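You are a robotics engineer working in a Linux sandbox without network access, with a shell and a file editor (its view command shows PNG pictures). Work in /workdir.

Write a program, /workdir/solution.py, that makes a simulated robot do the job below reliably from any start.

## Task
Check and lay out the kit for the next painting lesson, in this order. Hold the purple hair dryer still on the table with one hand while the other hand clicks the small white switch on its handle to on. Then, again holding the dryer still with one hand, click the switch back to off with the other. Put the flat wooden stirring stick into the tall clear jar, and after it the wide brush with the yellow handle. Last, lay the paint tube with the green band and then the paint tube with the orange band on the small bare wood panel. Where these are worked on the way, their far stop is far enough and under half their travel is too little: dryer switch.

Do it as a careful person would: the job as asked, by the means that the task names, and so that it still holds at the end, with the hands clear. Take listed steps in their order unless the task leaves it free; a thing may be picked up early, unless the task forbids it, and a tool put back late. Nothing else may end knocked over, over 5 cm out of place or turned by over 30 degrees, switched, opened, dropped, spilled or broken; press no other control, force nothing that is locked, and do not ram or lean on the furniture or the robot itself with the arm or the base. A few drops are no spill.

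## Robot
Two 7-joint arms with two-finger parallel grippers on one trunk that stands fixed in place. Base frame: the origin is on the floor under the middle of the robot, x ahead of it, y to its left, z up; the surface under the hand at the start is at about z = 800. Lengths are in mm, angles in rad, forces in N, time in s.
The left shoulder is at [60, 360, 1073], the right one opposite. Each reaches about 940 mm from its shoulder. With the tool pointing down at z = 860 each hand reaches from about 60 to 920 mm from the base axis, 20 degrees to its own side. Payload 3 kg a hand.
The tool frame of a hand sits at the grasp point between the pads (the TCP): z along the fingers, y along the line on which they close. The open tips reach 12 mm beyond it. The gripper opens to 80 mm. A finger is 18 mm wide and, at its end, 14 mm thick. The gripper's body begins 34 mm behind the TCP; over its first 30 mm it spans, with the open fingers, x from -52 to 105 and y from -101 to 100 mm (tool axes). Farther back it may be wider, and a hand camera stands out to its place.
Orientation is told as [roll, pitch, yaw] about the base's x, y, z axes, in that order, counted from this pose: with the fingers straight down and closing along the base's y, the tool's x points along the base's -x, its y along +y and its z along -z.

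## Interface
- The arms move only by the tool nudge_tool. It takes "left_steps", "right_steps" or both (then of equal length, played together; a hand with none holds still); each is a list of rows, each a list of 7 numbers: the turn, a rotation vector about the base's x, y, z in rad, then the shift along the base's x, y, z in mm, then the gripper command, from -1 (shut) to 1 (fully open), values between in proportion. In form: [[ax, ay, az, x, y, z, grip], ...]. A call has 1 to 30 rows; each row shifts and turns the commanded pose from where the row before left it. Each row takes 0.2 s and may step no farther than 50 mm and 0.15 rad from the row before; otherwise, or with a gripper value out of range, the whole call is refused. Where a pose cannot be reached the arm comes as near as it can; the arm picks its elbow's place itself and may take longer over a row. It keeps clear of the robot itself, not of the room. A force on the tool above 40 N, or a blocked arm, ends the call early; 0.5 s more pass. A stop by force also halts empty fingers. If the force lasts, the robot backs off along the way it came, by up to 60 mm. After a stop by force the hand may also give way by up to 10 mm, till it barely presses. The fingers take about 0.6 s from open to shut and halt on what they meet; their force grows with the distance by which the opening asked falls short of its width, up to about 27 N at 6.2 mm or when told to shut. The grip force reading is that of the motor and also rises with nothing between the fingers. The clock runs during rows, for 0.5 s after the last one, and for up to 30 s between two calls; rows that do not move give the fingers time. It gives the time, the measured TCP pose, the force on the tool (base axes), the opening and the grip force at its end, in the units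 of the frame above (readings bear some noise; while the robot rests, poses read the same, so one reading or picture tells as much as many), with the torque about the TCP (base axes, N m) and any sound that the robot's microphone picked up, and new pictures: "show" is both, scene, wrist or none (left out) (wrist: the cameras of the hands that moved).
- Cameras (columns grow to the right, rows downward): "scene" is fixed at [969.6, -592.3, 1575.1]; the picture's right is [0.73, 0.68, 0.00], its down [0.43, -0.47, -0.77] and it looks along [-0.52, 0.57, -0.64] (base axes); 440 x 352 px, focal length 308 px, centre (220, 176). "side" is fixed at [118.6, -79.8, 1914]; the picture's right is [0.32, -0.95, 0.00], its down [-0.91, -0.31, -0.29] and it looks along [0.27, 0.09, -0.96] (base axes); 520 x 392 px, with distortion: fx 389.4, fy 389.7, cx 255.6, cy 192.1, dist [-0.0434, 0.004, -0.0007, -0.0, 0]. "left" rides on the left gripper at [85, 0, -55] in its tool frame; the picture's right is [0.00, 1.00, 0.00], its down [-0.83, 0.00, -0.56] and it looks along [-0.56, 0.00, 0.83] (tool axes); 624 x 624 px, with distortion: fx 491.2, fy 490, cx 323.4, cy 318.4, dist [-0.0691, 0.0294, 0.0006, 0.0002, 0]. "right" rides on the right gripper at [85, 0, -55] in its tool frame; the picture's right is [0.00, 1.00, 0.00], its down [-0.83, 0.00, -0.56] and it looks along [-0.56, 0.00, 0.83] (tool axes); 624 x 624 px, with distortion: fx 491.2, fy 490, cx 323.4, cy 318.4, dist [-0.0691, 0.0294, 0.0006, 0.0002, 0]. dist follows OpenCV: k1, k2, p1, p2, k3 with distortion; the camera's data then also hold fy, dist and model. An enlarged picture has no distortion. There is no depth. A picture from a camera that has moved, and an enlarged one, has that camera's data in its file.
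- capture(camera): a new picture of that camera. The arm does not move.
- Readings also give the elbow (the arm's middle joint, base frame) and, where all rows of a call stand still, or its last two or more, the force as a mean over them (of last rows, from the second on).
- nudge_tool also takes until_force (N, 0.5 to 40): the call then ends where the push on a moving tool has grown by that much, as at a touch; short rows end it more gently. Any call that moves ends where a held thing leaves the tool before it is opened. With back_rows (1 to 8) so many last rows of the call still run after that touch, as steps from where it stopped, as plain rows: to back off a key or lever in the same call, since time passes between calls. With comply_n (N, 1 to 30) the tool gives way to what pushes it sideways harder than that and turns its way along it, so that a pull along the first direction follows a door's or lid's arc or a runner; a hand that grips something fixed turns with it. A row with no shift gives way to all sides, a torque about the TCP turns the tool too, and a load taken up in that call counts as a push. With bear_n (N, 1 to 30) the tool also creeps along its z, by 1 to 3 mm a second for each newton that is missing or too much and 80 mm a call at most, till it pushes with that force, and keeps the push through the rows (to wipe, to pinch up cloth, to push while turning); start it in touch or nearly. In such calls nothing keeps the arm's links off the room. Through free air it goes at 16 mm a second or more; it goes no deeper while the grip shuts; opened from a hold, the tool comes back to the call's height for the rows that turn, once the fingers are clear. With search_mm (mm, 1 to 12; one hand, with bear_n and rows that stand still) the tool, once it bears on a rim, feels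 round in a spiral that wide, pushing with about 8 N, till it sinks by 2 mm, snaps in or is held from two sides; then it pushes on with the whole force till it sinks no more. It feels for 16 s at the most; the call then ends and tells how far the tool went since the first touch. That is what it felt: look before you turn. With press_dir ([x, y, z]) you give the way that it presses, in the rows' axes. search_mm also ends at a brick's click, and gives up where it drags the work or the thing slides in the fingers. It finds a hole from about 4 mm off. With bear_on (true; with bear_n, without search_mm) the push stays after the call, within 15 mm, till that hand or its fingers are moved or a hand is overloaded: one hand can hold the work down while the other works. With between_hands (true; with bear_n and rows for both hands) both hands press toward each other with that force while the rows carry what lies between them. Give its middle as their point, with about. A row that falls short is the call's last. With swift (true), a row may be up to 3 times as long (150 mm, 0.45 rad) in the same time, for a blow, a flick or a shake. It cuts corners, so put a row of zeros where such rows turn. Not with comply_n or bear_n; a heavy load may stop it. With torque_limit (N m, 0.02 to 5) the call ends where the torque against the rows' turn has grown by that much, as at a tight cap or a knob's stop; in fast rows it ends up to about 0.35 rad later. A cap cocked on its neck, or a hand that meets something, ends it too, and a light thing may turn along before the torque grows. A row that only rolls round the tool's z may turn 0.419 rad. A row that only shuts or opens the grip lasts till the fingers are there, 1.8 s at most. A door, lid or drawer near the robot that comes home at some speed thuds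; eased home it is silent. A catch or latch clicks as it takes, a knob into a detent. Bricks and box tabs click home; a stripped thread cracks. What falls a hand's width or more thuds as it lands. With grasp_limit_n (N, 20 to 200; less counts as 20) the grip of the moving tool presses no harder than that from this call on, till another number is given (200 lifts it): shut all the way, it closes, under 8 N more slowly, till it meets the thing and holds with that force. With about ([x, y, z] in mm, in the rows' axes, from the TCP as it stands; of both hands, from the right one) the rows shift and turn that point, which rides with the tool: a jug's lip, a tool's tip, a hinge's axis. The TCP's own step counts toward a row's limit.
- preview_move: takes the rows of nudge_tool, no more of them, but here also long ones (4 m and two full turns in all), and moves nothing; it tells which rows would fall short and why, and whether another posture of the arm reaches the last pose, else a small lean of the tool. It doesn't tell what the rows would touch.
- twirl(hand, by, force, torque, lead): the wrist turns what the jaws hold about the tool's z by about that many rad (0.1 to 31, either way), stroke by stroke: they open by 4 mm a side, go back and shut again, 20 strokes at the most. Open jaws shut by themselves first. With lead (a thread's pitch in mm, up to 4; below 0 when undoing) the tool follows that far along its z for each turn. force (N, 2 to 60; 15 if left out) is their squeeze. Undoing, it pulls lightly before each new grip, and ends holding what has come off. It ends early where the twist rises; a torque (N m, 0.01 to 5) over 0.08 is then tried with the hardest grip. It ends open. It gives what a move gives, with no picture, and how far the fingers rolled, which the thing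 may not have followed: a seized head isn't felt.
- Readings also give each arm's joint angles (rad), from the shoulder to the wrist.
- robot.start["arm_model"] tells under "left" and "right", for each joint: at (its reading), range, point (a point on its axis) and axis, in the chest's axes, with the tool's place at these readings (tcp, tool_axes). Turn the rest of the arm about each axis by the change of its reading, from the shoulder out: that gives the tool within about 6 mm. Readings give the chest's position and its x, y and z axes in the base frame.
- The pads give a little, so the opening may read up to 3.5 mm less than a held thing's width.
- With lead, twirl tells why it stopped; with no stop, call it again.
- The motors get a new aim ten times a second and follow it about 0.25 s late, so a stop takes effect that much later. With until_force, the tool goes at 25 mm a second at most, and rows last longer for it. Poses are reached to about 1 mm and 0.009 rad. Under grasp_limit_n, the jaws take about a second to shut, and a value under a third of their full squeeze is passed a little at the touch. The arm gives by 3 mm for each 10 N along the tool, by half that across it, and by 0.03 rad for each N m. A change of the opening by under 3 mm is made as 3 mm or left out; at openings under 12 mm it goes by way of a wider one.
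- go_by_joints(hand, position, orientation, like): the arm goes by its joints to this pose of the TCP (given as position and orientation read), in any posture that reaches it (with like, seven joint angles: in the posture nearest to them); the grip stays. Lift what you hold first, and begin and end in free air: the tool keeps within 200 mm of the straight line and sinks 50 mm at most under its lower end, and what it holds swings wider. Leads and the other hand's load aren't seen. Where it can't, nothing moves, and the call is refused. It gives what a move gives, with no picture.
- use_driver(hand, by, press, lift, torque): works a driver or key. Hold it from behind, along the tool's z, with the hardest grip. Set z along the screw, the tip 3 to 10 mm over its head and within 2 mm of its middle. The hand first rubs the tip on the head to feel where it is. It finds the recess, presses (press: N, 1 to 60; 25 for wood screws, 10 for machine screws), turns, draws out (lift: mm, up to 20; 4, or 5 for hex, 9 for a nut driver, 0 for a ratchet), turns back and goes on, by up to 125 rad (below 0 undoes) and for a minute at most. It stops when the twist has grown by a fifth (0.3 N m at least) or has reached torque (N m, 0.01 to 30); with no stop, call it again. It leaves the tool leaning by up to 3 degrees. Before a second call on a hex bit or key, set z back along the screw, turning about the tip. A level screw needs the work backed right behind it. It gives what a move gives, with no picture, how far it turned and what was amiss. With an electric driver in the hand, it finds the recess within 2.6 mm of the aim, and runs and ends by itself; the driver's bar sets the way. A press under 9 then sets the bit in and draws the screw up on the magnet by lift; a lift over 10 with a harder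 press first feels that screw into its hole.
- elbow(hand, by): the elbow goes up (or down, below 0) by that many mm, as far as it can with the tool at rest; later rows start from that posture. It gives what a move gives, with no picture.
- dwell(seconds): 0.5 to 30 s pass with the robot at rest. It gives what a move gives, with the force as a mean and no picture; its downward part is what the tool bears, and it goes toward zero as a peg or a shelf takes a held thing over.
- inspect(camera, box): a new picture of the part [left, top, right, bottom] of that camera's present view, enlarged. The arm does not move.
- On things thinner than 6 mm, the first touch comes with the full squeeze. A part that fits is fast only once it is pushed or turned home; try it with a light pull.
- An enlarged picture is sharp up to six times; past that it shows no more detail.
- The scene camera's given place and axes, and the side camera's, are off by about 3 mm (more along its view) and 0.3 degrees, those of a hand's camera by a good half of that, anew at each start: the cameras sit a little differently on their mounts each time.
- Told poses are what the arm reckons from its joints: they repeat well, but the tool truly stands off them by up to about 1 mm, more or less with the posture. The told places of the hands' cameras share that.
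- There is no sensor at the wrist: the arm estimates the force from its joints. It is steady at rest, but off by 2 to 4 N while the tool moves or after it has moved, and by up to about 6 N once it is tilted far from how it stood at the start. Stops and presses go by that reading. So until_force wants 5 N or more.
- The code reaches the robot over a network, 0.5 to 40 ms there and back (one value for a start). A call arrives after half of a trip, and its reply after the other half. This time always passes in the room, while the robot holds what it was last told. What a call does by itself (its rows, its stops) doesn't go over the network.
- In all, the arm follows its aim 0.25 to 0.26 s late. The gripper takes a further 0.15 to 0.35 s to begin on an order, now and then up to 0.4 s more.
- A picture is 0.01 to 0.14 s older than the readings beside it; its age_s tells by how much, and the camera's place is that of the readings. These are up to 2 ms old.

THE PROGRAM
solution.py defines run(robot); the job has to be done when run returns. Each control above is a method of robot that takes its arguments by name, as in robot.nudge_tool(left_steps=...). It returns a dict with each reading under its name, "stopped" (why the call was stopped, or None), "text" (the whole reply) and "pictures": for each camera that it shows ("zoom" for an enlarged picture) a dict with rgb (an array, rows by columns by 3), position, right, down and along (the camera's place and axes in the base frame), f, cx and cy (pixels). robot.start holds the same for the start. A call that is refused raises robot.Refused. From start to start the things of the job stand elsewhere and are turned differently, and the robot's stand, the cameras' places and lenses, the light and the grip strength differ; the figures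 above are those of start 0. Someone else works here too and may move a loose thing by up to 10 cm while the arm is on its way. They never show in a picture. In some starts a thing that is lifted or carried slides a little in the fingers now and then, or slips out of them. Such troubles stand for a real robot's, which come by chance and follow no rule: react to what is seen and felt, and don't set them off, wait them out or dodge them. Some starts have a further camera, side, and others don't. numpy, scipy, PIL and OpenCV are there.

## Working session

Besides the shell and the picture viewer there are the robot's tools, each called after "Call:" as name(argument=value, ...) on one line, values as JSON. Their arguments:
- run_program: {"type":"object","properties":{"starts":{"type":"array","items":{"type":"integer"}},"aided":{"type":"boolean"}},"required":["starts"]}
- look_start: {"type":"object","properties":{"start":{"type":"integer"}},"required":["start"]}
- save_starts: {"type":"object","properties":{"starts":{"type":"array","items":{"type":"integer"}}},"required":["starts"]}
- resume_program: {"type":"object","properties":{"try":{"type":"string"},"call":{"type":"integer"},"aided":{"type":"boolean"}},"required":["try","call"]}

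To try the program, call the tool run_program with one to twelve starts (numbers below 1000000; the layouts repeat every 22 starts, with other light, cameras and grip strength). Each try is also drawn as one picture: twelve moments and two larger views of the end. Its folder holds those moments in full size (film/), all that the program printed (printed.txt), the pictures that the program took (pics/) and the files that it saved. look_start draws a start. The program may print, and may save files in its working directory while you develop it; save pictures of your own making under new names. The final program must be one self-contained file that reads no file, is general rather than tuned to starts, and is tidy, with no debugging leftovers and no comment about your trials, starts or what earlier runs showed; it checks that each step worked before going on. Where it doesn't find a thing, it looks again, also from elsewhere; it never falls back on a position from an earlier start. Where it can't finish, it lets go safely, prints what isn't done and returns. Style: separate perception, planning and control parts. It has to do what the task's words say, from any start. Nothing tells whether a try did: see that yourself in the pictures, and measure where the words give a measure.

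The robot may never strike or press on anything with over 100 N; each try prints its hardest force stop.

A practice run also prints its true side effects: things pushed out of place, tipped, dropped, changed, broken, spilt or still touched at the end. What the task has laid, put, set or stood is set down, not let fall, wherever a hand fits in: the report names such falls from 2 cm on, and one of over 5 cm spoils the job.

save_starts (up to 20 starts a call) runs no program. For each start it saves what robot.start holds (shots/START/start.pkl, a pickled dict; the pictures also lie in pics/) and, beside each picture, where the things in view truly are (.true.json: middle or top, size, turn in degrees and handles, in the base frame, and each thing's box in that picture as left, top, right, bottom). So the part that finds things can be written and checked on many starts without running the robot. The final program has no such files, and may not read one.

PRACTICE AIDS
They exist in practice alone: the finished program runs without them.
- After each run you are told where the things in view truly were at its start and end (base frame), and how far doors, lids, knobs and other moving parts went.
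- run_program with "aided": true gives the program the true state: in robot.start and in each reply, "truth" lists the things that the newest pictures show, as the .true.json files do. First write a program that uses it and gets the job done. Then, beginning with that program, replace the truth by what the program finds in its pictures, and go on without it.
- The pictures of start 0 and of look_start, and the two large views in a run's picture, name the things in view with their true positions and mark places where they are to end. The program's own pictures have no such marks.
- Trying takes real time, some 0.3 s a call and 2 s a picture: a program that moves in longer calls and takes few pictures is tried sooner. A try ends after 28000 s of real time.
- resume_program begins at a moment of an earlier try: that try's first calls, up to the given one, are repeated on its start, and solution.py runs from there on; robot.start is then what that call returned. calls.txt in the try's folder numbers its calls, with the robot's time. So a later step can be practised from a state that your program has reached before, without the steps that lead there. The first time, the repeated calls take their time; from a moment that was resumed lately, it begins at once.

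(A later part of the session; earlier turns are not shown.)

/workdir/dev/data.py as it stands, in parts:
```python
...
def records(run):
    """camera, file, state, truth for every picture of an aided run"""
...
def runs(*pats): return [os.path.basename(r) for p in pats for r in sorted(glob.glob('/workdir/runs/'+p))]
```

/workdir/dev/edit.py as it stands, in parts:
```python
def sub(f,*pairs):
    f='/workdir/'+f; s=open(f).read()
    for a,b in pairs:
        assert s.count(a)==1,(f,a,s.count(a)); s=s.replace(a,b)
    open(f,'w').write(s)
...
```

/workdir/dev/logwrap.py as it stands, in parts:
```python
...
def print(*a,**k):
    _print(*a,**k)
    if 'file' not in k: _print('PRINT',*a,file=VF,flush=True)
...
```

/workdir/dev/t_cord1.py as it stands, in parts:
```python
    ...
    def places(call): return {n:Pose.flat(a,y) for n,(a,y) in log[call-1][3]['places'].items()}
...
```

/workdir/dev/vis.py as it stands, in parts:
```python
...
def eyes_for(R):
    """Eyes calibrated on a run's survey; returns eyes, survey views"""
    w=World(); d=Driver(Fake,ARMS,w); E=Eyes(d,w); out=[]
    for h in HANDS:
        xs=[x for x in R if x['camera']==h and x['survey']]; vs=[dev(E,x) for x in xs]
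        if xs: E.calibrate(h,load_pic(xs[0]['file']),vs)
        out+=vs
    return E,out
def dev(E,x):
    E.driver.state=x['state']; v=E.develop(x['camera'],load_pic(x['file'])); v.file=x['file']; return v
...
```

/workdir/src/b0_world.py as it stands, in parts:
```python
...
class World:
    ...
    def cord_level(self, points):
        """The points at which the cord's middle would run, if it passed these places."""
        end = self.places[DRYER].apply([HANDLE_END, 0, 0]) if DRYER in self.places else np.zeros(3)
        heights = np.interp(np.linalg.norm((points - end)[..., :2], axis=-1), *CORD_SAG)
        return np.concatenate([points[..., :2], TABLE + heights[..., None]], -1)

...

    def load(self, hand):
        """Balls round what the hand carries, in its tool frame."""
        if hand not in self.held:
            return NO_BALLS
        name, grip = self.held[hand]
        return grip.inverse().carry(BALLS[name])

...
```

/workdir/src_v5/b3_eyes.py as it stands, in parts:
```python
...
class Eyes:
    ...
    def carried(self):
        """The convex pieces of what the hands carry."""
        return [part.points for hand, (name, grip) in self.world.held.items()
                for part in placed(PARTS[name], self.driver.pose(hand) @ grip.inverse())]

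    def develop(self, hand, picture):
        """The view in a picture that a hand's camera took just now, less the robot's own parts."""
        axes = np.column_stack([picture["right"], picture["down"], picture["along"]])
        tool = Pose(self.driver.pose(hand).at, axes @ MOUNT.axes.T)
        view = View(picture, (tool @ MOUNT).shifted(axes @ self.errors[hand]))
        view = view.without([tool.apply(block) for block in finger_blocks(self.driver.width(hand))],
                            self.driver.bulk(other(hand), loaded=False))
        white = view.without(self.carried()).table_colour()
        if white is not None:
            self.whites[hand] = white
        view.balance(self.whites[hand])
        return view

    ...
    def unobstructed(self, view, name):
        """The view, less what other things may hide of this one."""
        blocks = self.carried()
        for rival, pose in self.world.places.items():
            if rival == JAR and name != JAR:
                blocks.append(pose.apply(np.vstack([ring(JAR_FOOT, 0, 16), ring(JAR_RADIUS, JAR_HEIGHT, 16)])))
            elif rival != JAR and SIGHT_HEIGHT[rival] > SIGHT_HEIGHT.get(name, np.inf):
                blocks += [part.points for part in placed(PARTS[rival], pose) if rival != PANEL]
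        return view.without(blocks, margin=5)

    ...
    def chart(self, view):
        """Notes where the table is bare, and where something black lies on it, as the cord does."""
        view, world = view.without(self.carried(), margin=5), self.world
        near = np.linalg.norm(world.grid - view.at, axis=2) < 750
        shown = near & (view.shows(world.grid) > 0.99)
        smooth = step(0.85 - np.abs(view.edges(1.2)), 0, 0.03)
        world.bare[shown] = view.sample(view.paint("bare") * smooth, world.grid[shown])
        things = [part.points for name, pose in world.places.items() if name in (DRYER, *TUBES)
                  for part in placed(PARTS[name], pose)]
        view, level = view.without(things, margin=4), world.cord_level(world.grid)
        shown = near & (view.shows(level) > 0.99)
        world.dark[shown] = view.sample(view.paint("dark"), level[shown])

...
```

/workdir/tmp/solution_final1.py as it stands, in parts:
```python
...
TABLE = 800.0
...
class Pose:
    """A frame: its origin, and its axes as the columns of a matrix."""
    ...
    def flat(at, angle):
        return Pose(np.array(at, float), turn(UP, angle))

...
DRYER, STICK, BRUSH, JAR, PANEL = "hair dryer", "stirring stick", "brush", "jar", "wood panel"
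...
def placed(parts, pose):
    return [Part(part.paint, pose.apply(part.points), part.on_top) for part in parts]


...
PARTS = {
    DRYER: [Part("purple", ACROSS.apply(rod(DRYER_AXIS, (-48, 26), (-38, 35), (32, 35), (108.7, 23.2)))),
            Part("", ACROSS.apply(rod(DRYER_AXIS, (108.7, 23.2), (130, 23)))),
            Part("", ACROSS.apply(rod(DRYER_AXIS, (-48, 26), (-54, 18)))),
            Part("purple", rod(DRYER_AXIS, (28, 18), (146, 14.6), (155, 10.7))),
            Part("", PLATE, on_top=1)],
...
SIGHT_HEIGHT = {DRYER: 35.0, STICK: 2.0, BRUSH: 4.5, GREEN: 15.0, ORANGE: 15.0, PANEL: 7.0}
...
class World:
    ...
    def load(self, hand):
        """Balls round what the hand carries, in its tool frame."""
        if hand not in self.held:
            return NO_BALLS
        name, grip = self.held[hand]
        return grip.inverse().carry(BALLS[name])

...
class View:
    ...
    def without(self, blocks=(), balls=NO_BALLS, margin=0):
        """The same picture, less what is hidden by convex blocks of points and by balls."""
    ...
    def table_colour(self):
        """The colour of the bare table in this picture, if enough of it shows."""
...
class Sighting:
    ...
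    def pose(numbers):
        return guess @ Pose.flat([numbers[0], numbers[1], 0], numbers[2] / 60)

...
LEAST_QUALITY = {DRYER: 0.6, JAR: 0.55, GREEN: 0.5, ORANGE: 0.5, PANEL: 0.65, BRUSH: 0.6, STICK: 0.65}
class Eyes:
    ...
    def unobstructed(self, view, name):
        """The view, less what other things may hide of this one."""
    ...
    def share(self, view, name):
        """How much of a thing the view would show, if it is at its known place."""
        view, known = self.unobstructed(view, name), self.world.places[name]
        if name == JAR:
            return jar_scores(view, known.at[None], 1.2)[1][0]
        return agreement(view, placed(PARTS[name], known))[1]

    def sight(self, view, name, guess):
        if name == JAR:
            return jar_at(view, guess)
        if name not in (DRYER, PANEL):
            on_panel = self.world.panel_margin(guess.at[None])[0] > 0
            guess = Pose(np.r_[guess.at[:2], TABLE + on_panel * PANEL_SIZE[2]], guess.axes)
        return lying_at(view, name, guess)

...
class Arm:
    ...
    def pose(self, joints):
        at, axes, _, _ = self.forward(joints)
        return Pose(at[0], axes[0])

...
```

Call:
run_program(starts=[7712,15413,23114,30815,38516,46217,53918,61619,69320,77021,84702,92403], aided=true)

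```text
start 7712: the program ran to its end; ended at 261 s after 152 calls; force stops 0; side effects: none; picture: runs/024_start7712/film.png
truly, at the start (base frame, mm): hair dryer middle [640.0, -194.0, 835.0], turned 90.0 degrees; dryer switch middle [650.0, -232.0, 855.0], slid to 0.0 (shut 0.0, open 13.0); stirring stick middle [484.0, -78.0, 801.0], turned 138.0 degrees; clear water jar middle [569.0, 191.0, 885.0], turned 93.0 degrees; yellow gesso brush middle [378.0, -36.0, 805.0], turned -77.0 degrees; green paint tube middle [457.0, -265.0, 810.0], turned 1.0 degrees; bare wood panel middle [750.0, -50.0, 804.0], turned 90.0 degrees; orange paint tube middle [817.0, -277.0, 810.0], turned -167.0 degrees; hair dryer cord middle [494.0, -414.0, 807.0]; hair dryer plug middle [370.0, -648.0, 930.0], turned 180.0 degrees
truly, at the end (base frame, mm): hair dryer middle [641.0, -194.0, 835.0], turned 90.0 degrees; dryer switch middle [650.0, -232.0, 855.0], slid to -0.0 (shut 0.0, open 13.0); stirring stick middle [593.0, 205.0, 878.0], turned 28.0 degrees; clear water jar middle [569.0, 191.0, 885.0], turned 93.0 degrees; yellow gesso brush middle [560.0, 200.0, 898.0], turned -46.0 degrees; green paint tube middle [749.0, -22.0, 818.0], turned -2.0 degrees; bare wood panel middle [750.0, -50.0, 804.0], turned 90.0 degrees; orange paint tube middle [748.0, -79.0, 819.0], turned -180.0 degrees
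truly, parts that move: dryer switch slides from 0 (shut) to 13 (open) mm: 0 at the start, 0 to 13 on the way, -0 at the end
Done.

start 15413: the program ran to its end; ended at 267 s after 156 calls; force stops 0; side effects: none; picture: runs/024_start15413/film.png
truly, at the start (base frame, mm): hair dryer middle [540.0, -194.0, 835.0], turned 90.0 degrees; dryer switch middle [549.0, -232.0, 855.0], slid to 0.0 (shut 0.0, open 13.0); stirring stick middle [408.0, -85.0, 801.0], turned -61.0 degrees; clear water jar middle [375.0, 230.0, 885.0], turned -152.0 degrees; yellow gesso brush middle [270.0, 20.0, 805.0], turned 90.0 degrees; green paint tube middle [271.0, -158.0, 809.0], turned -63.0 degrees; bare wood panel middle [650.0, -50.0, 804.0], turned 90.0 degrees; orange paint tube middle [762.0, -241.0, 810.0], turned -38.0 degrees; hair dryer cord middle [415.0, -416.0, 807.0]
truly, at the end (base frame, mm): hair dryer middle [540.0, -194.0, 835.0], turned 90.0 degrees; dryer switch middle [549.0, -232.0, 855.0], slid to 0.0 (shut 0.0, open 13.0); stirring stick middle [387.0, 254.0, 878.0], turned -113.0 degrees; clear water jar middle [375.0, 230.0, 885.0], turned -152.0 degrees; yellow gesso brush middle [361.0, 235.0, 898.0], turned -22.0 degrees; green paint tube middle [657.0, -21.0, 818.0], turned 180.0 degrees; bare wood panel middle [650.0, -50.0, 804.0], turned 90.0 degrees; orange paint tube middle [645.0, -80.0, 819.0], turned 0.0 degrees
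truly, parts that move: dryer switch slides from 0 (shut) to 13 (open) mm: 0 at the start, 0 to 13 on the way, 0 at the end
grip x-70 z14 p0.30 r0.00 s+1 -> x-74 z13 p0.31 r0.00 s+1 @ 90
Done.

start 23114: the program ran to its end; ended at 285 s after 158 calls; force stops 0; side effects: none; picture: runs/024_start23114/film.png
truly, at the start (base frame, mm): hair dryer middle [456.0, -46.0, 833.0], turned 170.0 degrees; dryer switch middle [495.0, -42.0, 852.0], slid to -0.0 (shut 0.0, open 13.0); stirring stick middle [344.0, -135.0, 801.0], turned -88.0 degrees; clear water jar middle [446.0, 217.0, 885.0], turned 26.0 degrees; yellow gesso brush middle [340.0, 205.0, 805.0], turned -92.0 degrees; green paint tube middle [268.0, -175.0, 809.0], turned 25.0 degrees; bare wood panel middle [748.0, 9.0, 804.0], turned -87.0 degrees; orange paint tube middle [799.0, -144.0, 810.0], turned 139.0 degrees; hair dryer cord middle [395.0, -300.0, 807.0]
truly, at the end (base frame, mm): hair dryer middle [455.0, -45.0, 833.0], turned 171.0 degrees; dryer switch middle [494.0, -41.0, 852.0], slid to -0.0 (shut 0.0, open 13.0); stirring stick middle [418.0, 225.0, 878.0], turned 168.0 degrees; clear water jar middle [446.0, 217.0, 885.0], turned 26.0 degrees; yellow gesso brush middle [427.0, 217.0, 900.0], turned -179.0 degrees; green paint tube middle [749.0, 40.0, 818.0], turned -177.0 degrees; bare wood panel middle [748.0, 9.0, 804.0], turned -87.0 degrees; orange paint tube middle [751.0, -20.0, 819.0], turned 2.0 degrees
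truly, parts that move: dryer switch slides from 0 (shut) to 13 (open) mm: -0 at the start, -0 to 13 on the way, -0 at the end
Done.

start 30815: the program ran to its end; ended at 274 s after 157 calls; force stops 0; side effects: none; picture: runs/024_start30815/film.png
truly, at the start (base frame, mm): hair dryer middle [640.0, -144.0, 835.0], turned 90.0 degrees; dryer switch middle [649.0, -182.0, 855.0], slid to 0.0 (shut 0.0, open 13.0); stirring stick middle [424.0, 9.0, 801.0], turned 162.0 degrees; clear water jar middle [519.0, 232.0, 885.0], turned -32.0 degrees; yellow gesso brush middle [400.0, 155.0, 805.0], turned -97.0 degrees; green paint tube middle [466.0, -87.0, 809.0], turned 32.0 degrees; bare wood panel middle [750.0, 0.0, 804.0], turned 90.0 degrees; orange paint tube middle [840.0, -163.0, 810.0], turned 121.0 degrees
truly, at the end (base frame, mm): hair dryer middle [640.0, -143.0, 835.0], turned 90.0 degrees; dryer switch middle [650.0, -181.0, 855.0], slid to 0.0 (shut 0.0, open 13.0); stirring stick middle [495.0, 229.0, 877.0], turned 16.0 degrees; clear water jar middle [519.0, 232.0, 885.0], turned -32.0 degrees; yellow gesso brush middle [507.0, 230.0, 900.0], turned -175.0 degrees; green paint tube middle [743.0, 29.0, 818.0], turned 0.0 degrees; bare wood panel middle [750.0, 0.0, 804.0], turned 90.0 degrees; orange paint tube middle [749.0, -30.0, 819.0], turned 180.0 degrees
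truly, parts that move: dryer switch slides from 0 (shut) to 13 (open) mm: 0 at the start, 0 to 13 on the way, 0 at the end
grip x69 z15 p-0.50 r0.00 s-1 -> x68 z16 p-0.47 r0.00 s-1 @ 90
Done.

start 38516: the program ran to its end; ended at 271 s after 154 calls; force stops 0; side effects: none; picture: runs/024_start38516/film.png
truly, at the start (base frame, mm): hair dryer middle [590.0, -94.0, 835.0], turned 90.0 degrees; dryer switch middle [600.0, -132.0, 855.0], slid to 0.0 (shut 0.0, open 13.0); stirring stick middle [411.0, 198.0, 801.0], turned 82.0 degrees; clear water jar middle [437.0, 373.0, 885.0], turned 38.0 degrees; yellow gesso brush middle [297.0, 182.0, 805.0], turned -86.0 degrees; green paint tube middle [388.0, -100.0, 809.0], turned -29.0 degrees; bare wood panel middle [700.0, 50.0, 804.0], turned 90.0 degrees; orange paint tube middle [742.0, -166.0, 812.0], turned 97.0 degrees; hair dryer cord middle [456.0, -318.0, 807.0]
truly, at the end (base frame, mm): hair dryer middle [591.0, -94.0, 835.0], turned 91.0 degrees; dryer switch middle [600.0, -132.0, 855.0], slid to 0.0 (shut 0.0, open 13.0); stirring stick middle [408.0, 374.0, 878.0], turned -15.0 degrees; clear water jar middle [437.0, 373.0, 885.0], turned 38.0 degrees; yellow gesso brush middle [432.0, 388.0, 898.0], turned -70.0 degrees; green paint tube middle [701.0, 81.0, 818.0], turned -179.0 degrees; bare wood panel middle [700.0, 50.0, 804.0], turned 90.0 degrees; orange paint tube middle [700.0, 26.0, 819.0], turned 1.0 degrees
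truly, parts that move: dryer switch slides from 0 (shut) to 13 (open) mm: 0 at the start, 0 to 13 on the way, 0 at the end
Done.

start 46217: the program ran to its end; ended at 263 s after 157 calls; force stops 0; side effects: none; picture: runs/024_start46217/film.png
truly, at the start (base frame, mm): hair dryer middle [444.0, -185.0, 835.0], turned -177.0 degrees; dryer switch middle [481.0, -174.0, 855.0], slid to 0.0 (shut 0.0, open 13.0); stirring stick middle [393.0, 13.0, 801.0], turned 160.0 degrees; clear water jar middle [345.0, 239.0, 885.0], turned 153.0 degrees; yellow gesso brush middle [254.0, -19.0, 805.0], turned 108.0 degrees; green paint tube middle [264.0, -229.0, 809.0], turned 36.0 degrees; bare wood panel middle [650.0, -50.0, 804.0], turned 90.0 degrees; orange paint tube middle [838.0, -334.0, 810.0], turned 22.0 degrees
truly, at the end (base frame, mm): hair dryer middle [443.0, -185.0, 835.0], turned -177.0 degrees; dryer switch middle [481.0, -174.0, 855.0], slid to 0.0 (shut 0.0, open 13.0); stirring stick middle [314.0, 240.0, 878.0], turned 179.0 degrees; clear water jar middle [345.0, 239.0, 885.0], turned 153.0 degrees; yellow gesso brush middle [331.0, 244.0, 898.0], turned -22.0 degrees; green paint tube middle [656.0, -81.0, 818.0], turned 180.0 degrees; bare wood panel middle [650.0, -50.0, 804.0], turned 90.0 degrees; orange paint tube middle [645.0, -19.0, 819.0], turned 0.0 degrees
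truly, parts that move: dryer switch slides from 0 (shut) to 13 (open) mm: 0 at the start, 0 to 13 on the way, 0 at the end
Done.

start 53918: the program ran to its end; ended at 267 s after 151 calls; force stops 0; side effects: none; picture: runs/024_start53918/film.png
truly, at the start (base frame, mm): hair dryer middle [546.0, -58.0, 834.0], turned 173.0 degrees; dryer switch middle [584.0, -53.0, 854.0], slid to -0.0 (shut 0.0, open 13.0); stirring stick middle [537.0, 306.0, 801.0], turned -174.0 degrees; clear water jar middle [547.0, 131.0, 885.0], turned 62.0 degrees; yellow gesso brush middle [390.0, 274.0, 805.0], turned -55.0 degrees; green paint tube middle [365.0, -15.0, 809.0], turned -110.0 degrees; bare wood panel middle [785.0, 4.0, 804.0], turned 92.0 degrees; orange paint tube middle [851.0, -175.0, 810.0], turned -36.0 degrees
truly, at the end (base frame, mm): hair dryer middle [546.0, -58.0, 834.0], turned 174.0 degrees; dryer switch middle [584.0, -52.0, 854.0], slid to -0.0 (shut 0.0, open 13.0); stirring stick middle [526.0, 150.0, 878.0], turned -55.0 degrees; clear water jar middle [547.0, 131.0, 885.0], turned 62.0 degrees; yellow gesso brush middle [537.0, 143.0, 898.0], turned -48.0 degrees; green paint tube middle [787.0, -26.0, 818.0], turned 4.0 degrees; bare wood panel middle [785.0, 4.0, 804.0], turned 92.0 degrees; orange paint tube middle [777.0, 38.0, 819.0], turned 2.0 degrees
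truly, parts that move: dryer switch slides from 0 (shut) to 13 (open) mm: -0 at the start, -0 to 13 on the way, -0 at the end
grip x-70 z14 p0.30 r0.00 s+1 -> x-76 z10 p0.36 r0.00 s+1 @ 87
Done.

start 61619: the program ran to its end; ended at 258 s after 153 calls; force stops 0; side effects: none; picture: runs/024_start61619/film.png
truly, at the start (base frame, mm): hair dryer middle [640.0, -144.0, 835.0], turned 90.0 degrees; dryer switch middle [649.0, -182.0, 855.0], slid to 0.0 (shut 0.0, open 13.0); stirring stick middle [501.0, -7.0, 801.0], turned 119.0 degrees; clear water jar middle [542.0, 320.0, 885.0], turned -73.0 degrees; yellow gesso brush middle [431.0, 236.0, 805.0], turned 91.0 degrees; green paint tube middle [428.0, -153.0, 809.0], turned 129.0 degrees; bare wood panel middle [750.0, 0.0, 804.0], turned 90.0 degrees; orange paint tube middle [832.0, -143.0, 810.0], turned -11.0 degrees
truly, at the end (base frame, mm): hair dryer middle [640.0, -145.0, 835.0], turned 90.0 degrees; dryer switch middle [649.0, -183.0, 855.0], slid to -0.0 (shut 0.0, open 13.0); stirring stick middle [554.0, 342.0, 877.0], turned 52.0 degrees; clear water jar middle [542.0, 320.0, 885.0], turned -73.0 degrees; yellow gesso brush middle [556.0, 326.0, 898.0], turned -157.0 degrees; green paint tube middle [750.0, 31.0, 818.0], turned -179.0 degrees; bare wood panel middle [750.0, 0.0, 804.0], turned 90.0 degrees; orange paint tube middle [752.0, -29.0, 819.0], turned 1.0 degrees
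truly, parts that move: dryer switch slides from 0 (shut) to 13 (open) mm: 0 at the start, 0 to 13 on the way, -0 at the end
Done.

start 69320: the program ran to its end; ended at 274 s after 158 calls; force stops 0; side effects: none; picture: runs/024_start69320/film.png
truly, at the start (base frame, mm): hair dryer middle [438.0, -196.0, 834.0], turned -90.0 degrees; dryer switch middle [428.0, -159.0, 854.0], slid to -0.0 (shut 0.0, open 13.0); stirring stick middle [423.0, -6.0, 801.0], turned -164.0 degrees; clear water jar middle [269.0, 275.0, 885.0], turned -108.0 degrees; yellow gesso brush middle [253.0, 73.0, 805.0], turned 94.0 degrees; green paint tube middle [256.0, -168.0, 809.0], turned -78.0 degrees; bare wood panel middle [650.0, -50.0, 804.0], turned 90.0 degrees; orange paint tube middle [699.0, -254.0, 810.0], turned -112.0 degrees
truly, at the end (base frame, mm): hair dryer middle [435.0, -197.0, 832.0], turned -90.0 degrees; dryer switch middle [424.0, -159.0, 850.0], slid to -0.0 (shut 0.0, open 13.0); stirring stick middle [280.0, 300.0, 878.0], turned -119.0 degrees; clear water jar middle [269.0, 275.0, 885.0], turned -108.0 degrees; yellow gesso brush middle [255.0, 284.0, 898.0], turned -27.0 degrees; green paint tube middle [649.0, -79.0, 818.0], turned 0.0 degrees; bare wood panel middle [650.0, -50.0, 804.0], turned 90.0 degrees; orange paint tube middle [649.0, -19.0, 819.0], turned -180.0 degrees
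truly, parts that move: dryer switch slides from 0 (shut) to 13 (open) mm: -0 at the start, -0 to 13 on the way, -0 at the end
grip x-70 z14 p0.30 r0.00 s+1 -> x-74 z15 p0.35 r0.00 s+1 @ 90
Done.

start 77021: the program ran to its end; ended at 270 s after 154 calls; force stops 0; side effects: none; picture: runs/024_start77021/film.png
truly, at the start (base frame, mm): hair dryer middle [640.0, -94.0, 835.0], turned 90.0 degrees; dryer switch middle [649.0, -132.0, 855.0], slid to 0.0 (shut 0.0, open 13.0); stirring stick middle [497.0, 59.0, 801.0], turned -31.0 degrees; clear water jar middle [454.0, 427.0, 885.0], turned -14.0 degrees; yellow gesso brush middle [352.0, 85.0, 805.0], turned 86.0 degrees; green paint tube middle [453.0, -131.0, 809.0], turned -83.0 degrees; bare wood panel middle [750.0, 50.0, 804.0], turned 90.0 degrees; orange paint tube middle [728.0, -275.0, 810.0], turned -10.0 degrees
truly, at the end (base frame, mm): hair dryer middle [640.0, -94.0, 835.0], turned 90.0 degrees; dryer switch middle [649.0, -133.0, 855.0], slid to 0.0 (shut 0.0, open 13.0); stirring stick middle [461.0, 454.0, 878.0], turned -104.0 degrees; clear water jar middle [454.0, 427.0, 885.0], turned -15.0 degrees; yellow gesso brush middle [441.0, 426.0, 898.0], turned 0.0 degrees; green paint tube middle [751.0, 18.0, 818.0], turned -179.0 degrees; bare wood panel middle [750.0, 50.0, 804.0], turned 90.0 degrees; orange paint tube middle [748.0, 77.0, 819.0], turned 0.0 degrees
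truly, parts that move: dryer switch slides from 0 (shut) to 13 (open) mm: 0 at the start, 0 to 13 on the way, 0 at the end
Done.

start 84702: the program ran to its end; ended at 364 s after 211 calls; force stops 0; side effects: none; picture: runs/024_start84702/film.png
truly, at the start (base frame, mm): hair dryer middle [590.0, -94.0, 835.0], turned 90.0 degrees; dryer switch middle [599.0, -132.0, 855.0], slid to 0.0 (shut 0.0, open 13.0); stirring stick middle [462.0, 64.0, 801.0], turned 139.0 degrees; clear water jar middle [411.0, 221.0, 885.0], turned -176.0 degrees; yellow gesso brush middle [341.0, 337.0, 805.0], turned 157.0 degrees; green paint tube middle [409.0, -116.0, 809.0], turned -83.0 degrees; bare wood panel middle [700.0, 50.0, 804.0], turned 90.0 degrees; orange paint tube middle [771.0, -241.0, 810.0], turned 135.0 degrees; hair dryer cord middle [451.0, -317.0, 807.0]; hair dryer plug middle [320.0, -548.0, 930.0], turned -180.0 degrees
truly, at the end (base frame, mm): hair dryer middle [590.0, -94.0, 835.0], turned 90.0 degrees; dryer switch middle [599.0, -132.0, 855.0], slid to 0.0 (shut 0.0, open 13.0); stirring stick middle [387.0, 237.0, 878.0], turned -40.0 degrees; clear water jar middle [411.0, 221.0, 885.0], turned -176.0 degrees; yellow gesso brush middle [399.0, 230.0, 898.0], turned -28.0 degrees; green paint tube middle [699.0, 21.0, 818.0], turned -1.0 degrees; bare wood panel middle [700.0, 50.0, 804.0], turned 90.0 degrees; orange paint tube middle [697.0, 81.0, 819.0], turned 179.0 degrees
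truly, parts that move: dryer switch slides from 0 (shut) to 13 (open) mm: 0 at the start, 0 to 13 on the way, 0 at the end
Trouble while trying to put the stirring stick into the jar: the stirring stick slipped out of the right hand
seek stirring stick True @ 69
grip x-65 z16 p0.70 r0.00 s+1 -> x-67 z13 p0.68 r0.00 s+1 @ 86
grip x-70 z15 p0.30 r0.00 s+1 -> x-75 z13 p0.37 r0.00 s+1 @ 144
Done.

start 92403: the program ran to its end; ended at 290 s after 166 calls; force stops 0; side effects: none; picture: runs/024_start92403/film.png
truly, at the start (base frame, mm): hair dryer middle [640.0, -144.0, 835.0], turned 90.0 degrees; dryer switch middle [649.0, -182.0, 855.0], slid to 0.0 (shut 0.0, open 13.0); stirring stick middle [363.0, 167.0, 801.0], turned -59.0 degrees; clear water jar middle [522.0, 282.0, 885.0], turned -107.0 degrees; yellow gesso brush middle [487.0, -85.0, 805.0], turned -92.0 degrees; green paint tube middle [373.0, 2.0, 809.0], turned 56.0 degrees; bare wood panel middle [858.0, 13.0, 804.0], turned 83.0 degrees; orange paint tube middle [813.0, -254.0, 810.0], turned -137.0 degrees; hair dryer cord middle [514.0, -365.0, 807.0]; hair dryer plug middle [370.0, -598.0, 930.0], turned -180.0 degrees
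truly, at the end (base frame, mm): hair dryer middle [640.0, -144.0, 835.0], turned 90.0 degrees; dryer switch middle [649.0, -182.0, 855.0], slid to 0.0 (shut 0.0, open 13.0); stirring stick middle [503.0, 278.0, 879.0], turned -152.0 degrees; clear water jar middle [522.0, 282.0, 885.0], turned -107.0 degrees; yellow gesso brush middle [516.0, 295.0, 898.0], turned -68.0 degrees; green paint tube middle [862.0, 45.0, 818.0], turned 171.0 degrees; bare wood panel middle [858.0, 13.0, 804.0], turned 83.0 degrees; orange paint tube middle [855.0, -14.0, 819.0], turned 174.0 degrees
truly, parts that move: dryer switch slides from 0 (shut) to 13 (open) mm: 0 at the start, 0 to 13 on the way, 0 at the end
seek wood panel False @ 116
seek wood panel True @ 123
seek wood panel False @ 128
Done.
```

```bash
cd /workdir && python dev/t_slides.py 024
```

```text
024_start15413 stirr 2 brush 1 green 5 orang 5 
024_start23114 stirr 1 brush 1 green 1 orang 1 
024_start30815 stirr 1 brush 1 green 8 orang 1 
024_start38516 stirr 1 brush 2 green 2 orang 1 [(21, 'hair dryer', array([3., 1., 0.]))]
024_start46217 stirr 4 brush 1 green 6 orang 5 
024_start53918 stirr 1 brush 2 green 2 orang 1 
024_start61619 stirr 1 brush 1 green 1 orang 1 
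024_start69320 stirr 4 brush 4 green 1 orang 1 [(116, 'hair dryer', array([-2.,  0., -3.]))]
024_start77021 stirr 1 brush 1 green 2 orang 6 
024_start7712 stirr 1 brush 1 green 2 orang 1 
024_start84702 stirr 61 brush 54 green 1 orang 1 
024_start92403 stirr 2 brush 1 green 1 orang 1 
```

```bash
cd /workdir && F="grep -v ^>.\(go_to\|find\|view_of\|nearby\|confirm\)"; sed -n '/\[49\]/,/\[69\]/p' runs/024_start84702/verbose.txt | cut -c1-230 | $F; echo ======; sed -n '/\[114\]/,/\[131\]/p' runs/024_start92403/verbose.txt | cut -c1-150 | $F
```

```text
  [49] 94.1 nudge right p=[463.5, 64.9, 816.5] F=[-0.2, 0.1, 2.0] w=35.1 
  [50] 96.2 nudge right p=[462.4, 64.2, 813.4] F=[0.7, -0.1, 0.9] w=35.1 stopped in row 8 (right hand): the force on the tool changed by as much as was asked; the commanded pose now lies on the row's lin
  [51] 97.3 nudge right p=[462.5, 64.2, 813.4] F=[1.0, 0.1, 0.8] w=14.9 
  [52] 98.9 nudge right p=[462.8, 65.0, 855.7] F=[1.1, -0.6, 1.8] w=14.9 
  [53] 100.0 nudge right p=[462.2, 64.2, 944.0] F=[-0.5, -0.6, -0.9] w=14.9 
> set_down right
  [54] 104.4 go_by right p=[445.4, -57.5, 909.7] F=[0.8, 0.7, 0.2] w=14.9 
  [55] 107.5 go_by right p=[379.9, 0.3, 913.4] F=[0.7, 0.4, 0.2] w=14.9 
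< go_to right cost 4.0 [380.    0.  813.4]  0.1s
> lay right
  [56] 108.2 nudge right p=[379.9, 0.2, 913.4] F=[0.8, 0.3, 0.4] w=14.9 
  [57] 109.3 nudge right p=[380.4, -0.7, 843.7] F=[-0.9, -0.5, 0.8] w=0.0 stopped in row 3 (right hand): the held thing left the tool; the commanded pose is now the measured one
PRINT Trouble while trying to put the stirring stick into the jar: the stirring stick slipped out of the right hand
> recover
  [58] 110.5 nudge right p=[380.4, -0.7, 843.6] F=[-0.9, -0.5, 0.6] w=23.9 
  [59] 112.2 nudge right p=[380.1, -0.6, 929.8] F=[0.4, -0.6, -0.7] w=23.9 
> is_in_place stirring stick
  [60] 113.9 nudge right p=[380.0, -0.5, 929.7] F=[0.6, -0.6, -0.4] w=80.0 
  [61] 115.1 go_by right p=[385.0, 194.0, 1117.2] F=[0.9, 1.1, -0.7] w=80.0 
< go_to right cost 0.2 [ 385.2  193.2 1116.7]  0.0s
  [62] capture right
    saw jar [410.5 222.  800. ] 0 q0.81 sh1.00 err [ 0.4 -1. ] 176.0 
    saw brush [339.9 340.2 800. ] 157 q0.98 sh0.89 err [ 2.3 -2.5] -0.1 
  [63] 116.7 go_by right p=[382.4, 194.4, 1207.5] F=[-0.2, 3.3, -0.7] w=80.0 
< go_to right cost 0.1 [ 382.7  194.2 1206.7]  0.0s
  [64] capture right
    saw jar [411.  222.5 800. ] 0 q0.88 sh1.00 err [-0.1 -1.5] 176.0 
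    saw brush [341.1 339.8 800. ] 157 q0.97 sh0.93 err [ 1.  -2.6] -0.3 
< is_in_place False 1.2s
> take stirring stick
  [65] 120.0 go_by right p=[493.6, -138.1, 1351.9] F=[0.9, 1.0, 0.7] w=80.0 
  [66] 122.5 go_by right p=[300.4, -369.8, 1452.4] F=[-0.6, 0.8, 0.1] w=80.0 
  [67] 123.6 nudge left p=[299.9, 370.0, 1453.1] F=[0.9, 0.9, 2.1] w=80.0 
  [68] 126.0 go_by left p=[416.6, -15.6, 1036.4] F=[0.5, -1.0, 1.6] w=80.0 
< go_to left cost 0.3 [ 416.8  -15.7 1036.7]  0.0s
  [69] capture left
======
  [114] 198.0 nudge left p=[384.9, 19.4, 949.2] F=[-2.1, -0.4, -0.9] w=34.6 
> put left
  [115] 201.7 go_by left p=[842.9, 43.8, 928.0] F=[-1.4, -0.2, -1.2] w=34.6 
< go_to left cost 0.4 [842.8  43.8 827.9]  0.0s
  [116] capture left
    SEEK wood panel False
PRINT seek wood panel False @ 116
> recover
  [117] 203.0 nudge left p=[843.1, 43.7, 946.7] F=[-1.3, -0.6, -1.5] w=34.6 
  [118] 205.3 go_by left p=[680.0, 259.1, 1310.7] F=[-1.2, -0.1, -0.4] w=34.6 
  [119] 207.4 go_by left p=[300.2, 370.3, 1453.2] F=[-0.7, -0.8, -1.2] w=34.6 
  [120] 209.0 nudge right p=[300.1, -370.5, 1453.2] F=[-1.2, -0.4, 1.5] w=79.8 
  [121] 211.5 go_by right p=[669.9, -264.2, 1326.5] F=[-2.3, -0.2, 1.3] w=79.8 
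  [122] 213.8 go_by right p=[819.5, 12.2, 1036.2] F=[-1.6, 1.4, -0.4] w=79.8 
< go_to right cost 0.8 [ 819.5   11.5 1036.7]  0.0s
  [123] capture right
    saw wood panel [856.8  14.8 800. ] 173 q1.00 sh1.00 err [-1.5  1.6] 179.7 
    SEEK wood panel True
PRINT seek wood panel True @ 123
< confirm False 0.6s
  [124] 217.2 go_by right p=[669.8, -264.1, 1326.8] F=[-1.6, 1.4, 0.8] w=79.8 
  [125] 219.6 go_by right p=[299.8, -369.8, 1452.4] F=[1.9, -1.0, 2.0] w=79.8 
  [126] 221.7 go_by left p=[682.3, 257.3, 1301.2] F=[-1.6, -0.3, -1.2] w=34.6 
  [127] 223.8 go_by left p=[840.9, 46.9, 928.0] F=[-0.8, -0.5, 0.3] w=34.6 
< go_to left cost 0.2 [840.7  47.  827.9]  0.0s
  [128] capture left
    SEEK wood panel False
PRINT seek wood panel False @ 128
< confirm True 0.3s
< nearby left cost 0.2 [840.7  47.  827.9]  0.0s
> lay left
  [129] 224.9 nudge left p=[840.8, 47.2, 928.1] F=[-0.8, -0.4, 0.2] w=34.6 
  [130] 226.1 nudge left p=[839.9, 47.0, 857.6] F=[-0.1, -1.0, -1.0] w=34.6 
  [131] 231.2 nudge left p=[841.2, 46.5, 827.7] F=[-1.3, -0.8, 0.2] w=34.6 stopped in row 22 (left hand): the force on the tool changed by as much as 
```

```bash
cd /workdir && F="grep -v ^>.\(go_to\|find\|view_of\|nearby\|confirm\)"; sed -n '/\[106\]/,/\[118\]/p' runs/024_start69320/verbose.txt | cut -c1-150 | $F; echo ======; sed -n '/\[7\]/,/\[24\]/p' runs/024_start38516/verbose.txt | cut -c1-150 | $F; python - <<'EOF'
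import pickle,glob,numpy as np
for R in sorted(glob.glob('runs/024*')):
    L=pickle.load(open(R+'/log.pkl','rb')); out=[]; 
    P=[(i+1,t['centre'],t.get('yaw')) for i,(c,a,r,w) in enumerate(L[:42]) for t in r.get('truth') or [] if t['name']=='hair dryer']
    d=np.array([p[1] for p in P])-P[0][1]
    print(R[9:],'max shift %.1f'%np.linalg.norm(d,axis=1).max(),'max turn',max(abs((p[2]-P[0][2]+180)%360-180) for p in P))
EOF
```

```text
  [106] 193.6 nudge left p=[300.2, 369.8, 1453.0] F=[0.3, 1.3, -1.7] w=50.4 
  [107] 196.4 go_by left p=[482.1, 86.2, 1246.1] F=[-2.7, -1.1, -0.2] w=50.4 
  [108] 199.2 go_by left p=[261.3, -197.0, 950.7] F=[-0.9, 0.6, -0.2] w=50.4 
< go_to left cost 1.0 [ 261.8 -196.9  820.2] x32 z20 p0.00 r0.10 s+1 0.0s
  [109] capture left
    saw green paint tube [ 254.7 -169.   800. ] -80 q0.94 sh1.00 err [-0.1 -0.3] -0.8 CROSSED 10
< confirm True 0.3s
< nearby left cost 1.0 [ 260.4 -200.5  820.2] x32 z20 p0.00 r0.10 s+1 0.0s
  [110] 201.4 nudge left p=[260.4, -200.5, 948.8] F=[-1.9, -0.5, -0.1] w=50.4 
  [111] 202.5 nudge left p=[260.7, -199.9, 866.7] F=[-2.5, 0.1, 0.5] w=50.4 
  [112] capture left
    saw green paint tube [ 254.6 -169.6  800. ] -79 q0.84 sh1.00 err [ 0.5 -0.5] -0.3 CROSSED 10
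< confirm True 0.5s
> grasp green paint tube
  [113] 203.8 nudge left p=[260.6, -201.8, 844.8] F=[-1.0, -0.3, 1.6] w=50.4 
  [114] 206.1 nudge left p=[260.8, -200.9, 820.4] F=[-2.2, -0.2, -0.9] w=50.4 
  [115] 208.0 nudge left p=[260.7, -201.0, 820.5] F=[-2.1, -0.3, -0.9] w=30.6 
  [116] 212.1 nudge left p=[275.4, -283.1, 839.7] F=[-0.3, 0.7, 1.0] w=30.6 
  [117] 213.2 nudge left p=[275.6, -283.2, 865.2] F=[-2.0, -1.3, 0.6] w=30.6 
  [118] capture left
======
  [7] capture left
    saw hair dryer [ 529.9 -131.   800. ] -0 q0.93 sh0.86 err [-0.6  1. ] -0.2 
< confirm True 0.4s
  [8] 32.5 nudge left p=[522.7, 10.3, 870.7] F=[0.5, 0.8, 0.3] w=72.0 
  [9] capture left
    saw hair dryer [ 529.8 -130.9  800. ] 0 q0.93 sh0.41 err [-0.7  1.1] 0.3 
< confirm True 0.4s
  [10] 35.2 nudge left p=[528.3, -14.2, 835.2] F=[0.9, 2.0, 0.0] w=72.0 
  [11] 37.0 nudge left p=[528.3, -14.2, 835.3] F=[0.9, 2.0, -0.1] w=51.1 
  [12] 38.5 nudge right p=[300.0, -369.8, 1452.9] F=[0.2, 0.7, 2.7] w=25.9 
  [13] 41.0 go_by right p=[598.9, -130.8, 965.5] F=[0.4, 0.0, 0.9] w=25.9 
< go_to right cost 0.6 [ 582.9 -131.4  865.6] x-0 z7 p0.00 r0.10 s-1 0.0s
> set_switch left ('on', True)
> see_switch right
  [14] capture right
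    saw hair dryer [ 531.2 -132.2  800. ] 0 q0.92 sh0.60 err [ 0.1 -0.2] -0.5 
< see_switch [ 600.7 -131.6  858.6] slid -0.5 true [599.0, -131.0, 855.0] 0.0 0.6s
  [15] 43.5 nudge right p=[600.6, -133.4, 889.6] F=[2.3, 0.6, 1.1] w=25.9 
> see_switch right
  [16] capture right
    saw hair dryer [ 530.5 -131.8  800. ] 0 q0.92 sh0.43 err [-0.6  0.3] -0.7 
< see_switch [ 600.7 -131.6  859.2] slid -1.1 true [599.0, -131.0, 855.0] 0.0 1.0s
> flick right
  [17] 45.4 nudge right p=[600.6, -132.1, 878.5] F=[0.2, -0.1, 1.5] w=25.9 
  [18] 47.3 nudge right p=[601.3, -132.8, 865.9] F=[0.7, 0.6, 1.4] w=25.9 
  [19] 49.0 nudge right p=[600.5, -132.5, 866.4] F=[-0.3, 1.2, 1.3] w=11.2 
  [20] 52.2 nudge right p=[585.9, -132.9, 866.7] F=[4.1, 0.9, -0.1] w=11.2 
  [21] 53.3 nudge right p=[585.0, -132.7, 865.9] F=[1.9, 1.4, 0.4] w=26.2 
  [22] 54.4 nudge right p=[584.3, -133.0, 941.0] F=[2.1, -1.0, -0.5] w=26.2 
> see_switch right
  [23] capture right
    saw hair dryer [ 531.9 -132.3  800. ] 0 q0.93 sh0.62 err [-0.2  0.7] -0.6 
< see_switch [ 588.3 -131.9  858.6] slid 12.3 true [587.0, -132.0, 855.0] 13.0 0.6s
> set_switch left ('on', False)
> see_switch right
  [24] capture right
start15413 max shift 2.0 max turn 0.0
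start23114 max shift 1.4 max turn 1.0
start30815 max shift 2.2 max turn 1.0
start38516 max shift 2.0 max turn 1.0
start46217 max shift 2.4 max turn 0.0
start53918 max shift 1.0 max turn 1.0
start61619 max shift 2.2 max turn 1.0
start69320 max shift 1.7 max turn 1.0
start77021 max shift 1.4 max turn 1.0
start7712 max shift 3.0 max turn 0.0
start84702 max shift 1.0 max turn 0.0
start92403 max shift 2.2 max turn 1.0
```

```bash
cd /workdir && cat dev/t_at.py | head -40; python dev/t_at.py "024_start92403:116:wood panel" 2>&1 | tail -5
```

```text
exec(open('/workdir/dev/vis.py').read())
ims=[]
for arg in sys.argv[1:]:
    run,c,n=arg.split(':'); c=int(c); n=[k for k in THINGS if n in k][0]
    R=records(run); log=pickle.load(open(f'/workdir/runs/{run}/log.pkl','rb')); E,_=eyes_for(R); w=E.world
    x=[x for x in R if x.get('call')==c][0]; L=log[c-1][3]
    w.places={m:Pose.flat(a,y) for m,(a,y) in L['places'].items()}; w.held={k:(m,Pose(a,b)) for k,(m,a,b) in L['held'].items()}
    v=dev(E,x); u=E.unobstructed(v,n); k=w.places[n]; f=E.sight(u,n,k)
    print(arg,E.share(v,n),f.quality,f.share,f.pose.at-k.at,f.pose.yaw-k.yaw)
    if n!=JAR:
        ps=[p.paint for p in PARTS[n] if p.paint]; ps=(ps*3)[:3]
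        ims+=[draw(u,placed(PARTS[n],k)+placed(PARTS[n],f.pose)),(np.stack([v.paint(p) for p in ps],-1)*255).astype(np.uint8)]
    else: ims+=[draw(u,[Part('wood',p.apply(ring(JAR_RADIUS,JAR_HEIGHT,30))) for p in (k,f.pose)])]
sheet([cv2.resize(i,(470,470)) for i in ims],min(4,len(ims)))
024_start92403:116:wood panel 0.5179168657429527 0.05436568707227707 0.44285714285714284 [-28.59   4.89   0.  ] 0.00820024767103078
```

View /workdir/tmp/m1.png

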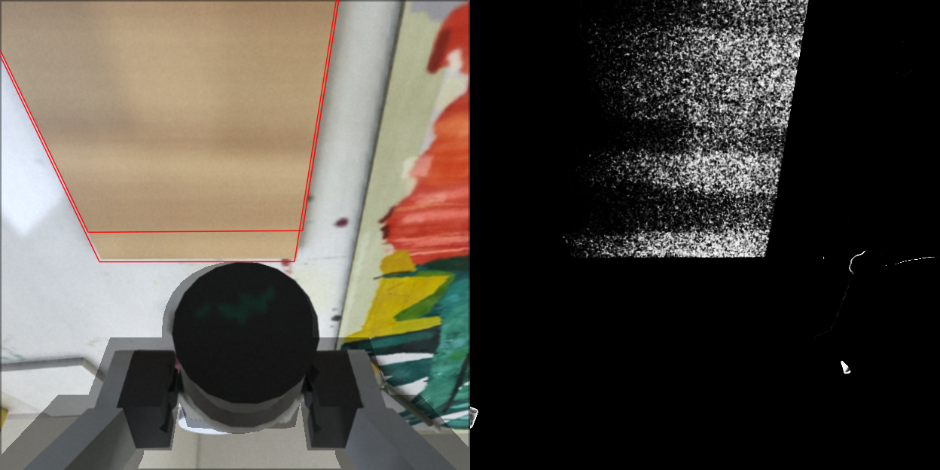

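```bash
cd /workdir && cat > /tmp/e.py <<'EOF'
exec(open('dev/edit.py').read())
sub('src/b0_world.py',('''    def load(self, hand):''','''    def pieces(self, *names):
        """The convex pieces of those of these things whose place is known."""
        return [part.points for name in names if name in self.places for part in placed(PARTS[name], self.places[name])]

    def load(self, hand):'''))
sub('src/b3_eyes.py',("""        white = view.without(self.carried()).table_colour()
""","""        white = view.without(self.carried() + self.world.pieces(PANEL)).table_colour()
"""),
("""        things = [part.points for name, pose in world.places.items() if name in (DRYER, *TUBES)
                  for part in placed(PARTS[name], pose)]
        view, level = view.without(things, margin=4), world.cord_level(world.grid)
""","""        view, level = view.without(world.pieces(DRYER, *TUBES), margin=4), world.cord_level(world.grid)
"""),
("""            elif rival != JAR and SIGHT_HEIGHT[rival] > SIGHT_HEIGHT.get(name, np.inf):
                blocks += [part.points for part in placed(PARTS[rival], pose) if rival != PANEL]
""","""            elif rival not in (JAR, PANEL) and SIGHT_HEIGHT[rival] > SIGHT_HEIGHT.get(name, np.inf):
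                blocks += self.world.pieces(rival)
"""))
EOF
python /tmp/e.py && dev/build.sh && head -20 dev/common.py && python dev/t_at.py "024_start92403:116:wood panel" "024_start92403:128:wood panel" 2>&1 | tail -5; cat dev/data.py | head -50
```

```text
2173 solution.py
import pickle,sys,json,time,os,glob
os.environ.setdefault('OMP_NUM_THREADS','1')
for f in sorted(glob.glob('/workdir/src/[a-f]*.py'))+['/workdir/dev/truthlib.py']: exec(compile(open(f).read(),f,'exec'))
np.set_printoptions(precision=2,suppress=True,linewidth=200)
def gd(g): return 'x%.0f z%.0f p%.2f r%.2f s%+d'%(g.at[0],g.at[2],np.arcsin(g.axes[0,2]),np.arcsin(g.axes[1,2]),np.sign(g.axes[0,0]))
def arms_of(s):
    st=pickle.load(open(f'/workdir/shots/{s}/start.pkl','rb'))
    chest=Pose(np.array(st['chest position']),np.array(st['chest axes']).T)
    return st,{h:Arm(st['arm_model'][h],chest) for h in HANDS}
def setup(s):
    st,arms=arms_of(s); w=World()
    for c in ['scene','side','left','right']:
        f=f'/workdir/shots/{s}/pics/000_{c}.true.json'
        if os.path.exists(f):
            for t in json.load(open(f))['things']:
                if t['name'] in NAMES: w.places[NAMES[t['name']]]=truth_place(t)
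    w.bare[w.grid[...,0]>280]=1
    return st,arms,w,Planner(arms,w)
def load_world(run,k=0):
    d=pickle.load(open(f'/workdir/runs/{run}/worlds.pkl','rb'))[k]; w=World(); arms=arms_of(int(run.split('start')[1])%22)[1]
024_start92403:116:wood panel 0.5179168657429527 0.9501492977142334 0.5710973724884081 [-3.01  2.03  0.  ] 0.00308356375507568
024_start92403:128:wood panel 0.5128939828080229 0.9668140411376953 0.5156615240766713 [-1.19 -1.29  0.  ] 0.0037787605236454525
exec(open('/workdir/dev/common.py').read())
def load_pic(f):
    m=json.load(open(f[:-4]+'.json')); m['rgb']=cv2.imread(f)[...,::-1].copy(); return m
def records(run):
    """camera, file, state, truth for every picture of an aided run"""
    run='/workdir/runs/'+run; out=[]
    files=sorted(f for f in glob.glob(run+'/pics/*.png') if not os.path.basename(f).startswith('000'))
    if os.path.exists(run+'/survey.pkl'):
        d=pickle.load(open(run+'/survey.pkl','rb')); tr={}
        for v in d['views']:
            for t in v.get('truth') or []: tr[t['name']]=t
        for i,v in enumerate(d['views']):
            for c in v['pictures']: out.append(dict(camera=c,file=f'{run}/pics/{i+1:03d}_{c}.png',state={k:x for k,x in v.items() if k!='pictures'},truth=tr,survey=True))
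        return out
    log=pickle.load(open(run+'/log.pkl','rb'))
    groups={}
    for f in files: groups.setdefault(os.path.basename(f)[:3],[]).append(f)
    groups=[groups[k] for k in sorted(groups)]; state=None; tr={}; g=0
    for i,(control,a,r,*_) in enumerate(log):
        if 'left_position' in r: state=r
        for t in r.get('truth') or []: tr[t['name']]=t
        if control in('capture','inspect') or a.get('show'):
            t2=dict(tr)
            if i+1<len(log) and log[i+1][0]=='capture':
                for t in log[i+1][2].get('truth') or []: t2[t['name']]=t
            for f in groups[g]:
                if state: out.append(dict(camera=os.path.basename(f)[4:-4],file=f,state=state,truth=t2,survey=control!='capture',call=i+1))
            g+=1
    assert g==len(groups),(g,len(groups))
    return out
def tool_pose(state,h): return Pose(np.array(state[h+'_position']),Rotation.from_euler('xyz',state[h+'_orientation']).as_matrix()@TOOL_DOWN)
def truth_places(tr):
    out={}
    for n,t in tr.items():
        if n in NAMES:
            p=truth_place(t); N=NAMES[n]
            if N in(GREEN,ORANGE):
                if t['centre'][2]>822: continue
                if t['centre'][2]>814: p=p.shifted(UP*9)
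            if N in(STICK,BRUSH) and t['centre'][2]>810: continue
            out[N]=p
    return out
def runs(*pats): return [os.path.basename(r) for p in pats for r in sorted(glob.glob('/workdir/runs/'+p))]
```

```bash
cd /workdir && cat > dev/t_weak.py <<'EOF'
exec(open('/workdir/dev/vis.py').read())
import collections
res=collections.defaultdict(list)
for run in runs(*sys.argv[1:]):
    R=records(run); log=pickle.load(open(f'/workdir/runs/{run}/log.pkl','rb')); E,_=eyes_for(R); w=E.world
    for x in R:
        if x['survey']: continue
        L=log[x['call']-1][3]
        w.places={m:Pose.flat(a,y) for m,(a,y) in L['places'].items()}; w.held={k:(m,Pose(a,b)) for k,(m,a,b) in L['held'].items()}
        v=dev(E,x)
        for n,k in w.places.items():
            sh=E.share(v,n); d=np.linalg.norm(v.at-k.at)
            plain=sh>0.7 and d<600 and (n==JAR or v.at[2]-TABLE>0.7*d)
            if plain or (sh>0.3 and d<260):
                f=E.sight(E.unobstructed(v,n),n,k); res[n].append((f.quality,f.share/sh,np.linalg.norm(f.pose.at-k.at),run,x['call'],sh,d))
for n,v in res.items():
    v.sort(); print(n,len(v),'thr',LEAST_QUALITY[n],'|','; '.join('q%.2f r%.2f e%.0f %s:%d sh%.2f d%.0f'%t for t in v[:3]), '| maxshift %.0f'%max(t[2] for t in v))
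EOF
time python dev/t_weak.py '024*' '023*' '019*'
```

```text
hair dryer 138 thr 0.6 | q0.85 r1.01 e8 024_start84702:163 sh0.49 d254; q0.85 r1.00 e1 024_start61619:9 sh0.38 d195; q0.85 r0.98 e8 024_start84702:173 sh0.35 d218 | maxshift 8
stirring stick 45 thr 0.65 | q0.96 r1.02 e1 024_start7712:9 sh0.31 d186; q0.97 r0.96 e2 024_start84702:9 sh0.36 d194; q0.97 r0.98 e3 024_start15413:9 sh0.42 d175 | maxshift 4
jar 70 thr 0.55 | q0.63 r0.99 e6 024_start30815:58 sh1.00 d487; q0.63 r1.00 e5 019_start110008:90 sh1.00 d483; q0.67 r0.99 e4 024_start84702:144 sh0.97 d486 | maxshift 7
green paint tube 100 thr 0.5 | q0.70 r1.02 e1 019_start110006:44 sh0.55 d178; q0.72 r1.00 e2 023_start90204:110 sh1.00 d151; q0.78 r1.00 e1 024_start92403:154 sh1.00 d205 | maxshift 13
brush 59 thr 0.6 | q0.90 r1.00 e1 019_start110006:69 sh0.79 d446; q0.97 r1.01 e1 019_start110006:78 sh0.65 d137; q0.97 r1.00 e0 019_start110007:79 sh0.77 d164 | maxshift 7
wood panel 53 thr 0.65 | q0.92 r0.97 e3 024_start84702:202 sh0.58 d214; q0.93 r1.00 e1 024_start46217:128 sh0.72 d298; q0.94 r0.98 e1 024_start61619:143 sh0.40 d223 | maxshift 5
orange paint tube 54 thr 0.5 | q0.72 r1.00 e3 024_start92403:141 sh1.00 d219; q0.73 r1.00 e2 024_start92403:144 sh1.00 d154; q0.76 r1.00 e9 019_start110009:171 sh1.00 d302 | maxshift 11
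real	2m50.197s
user	2m43.137s
sys	0m2.277s
```

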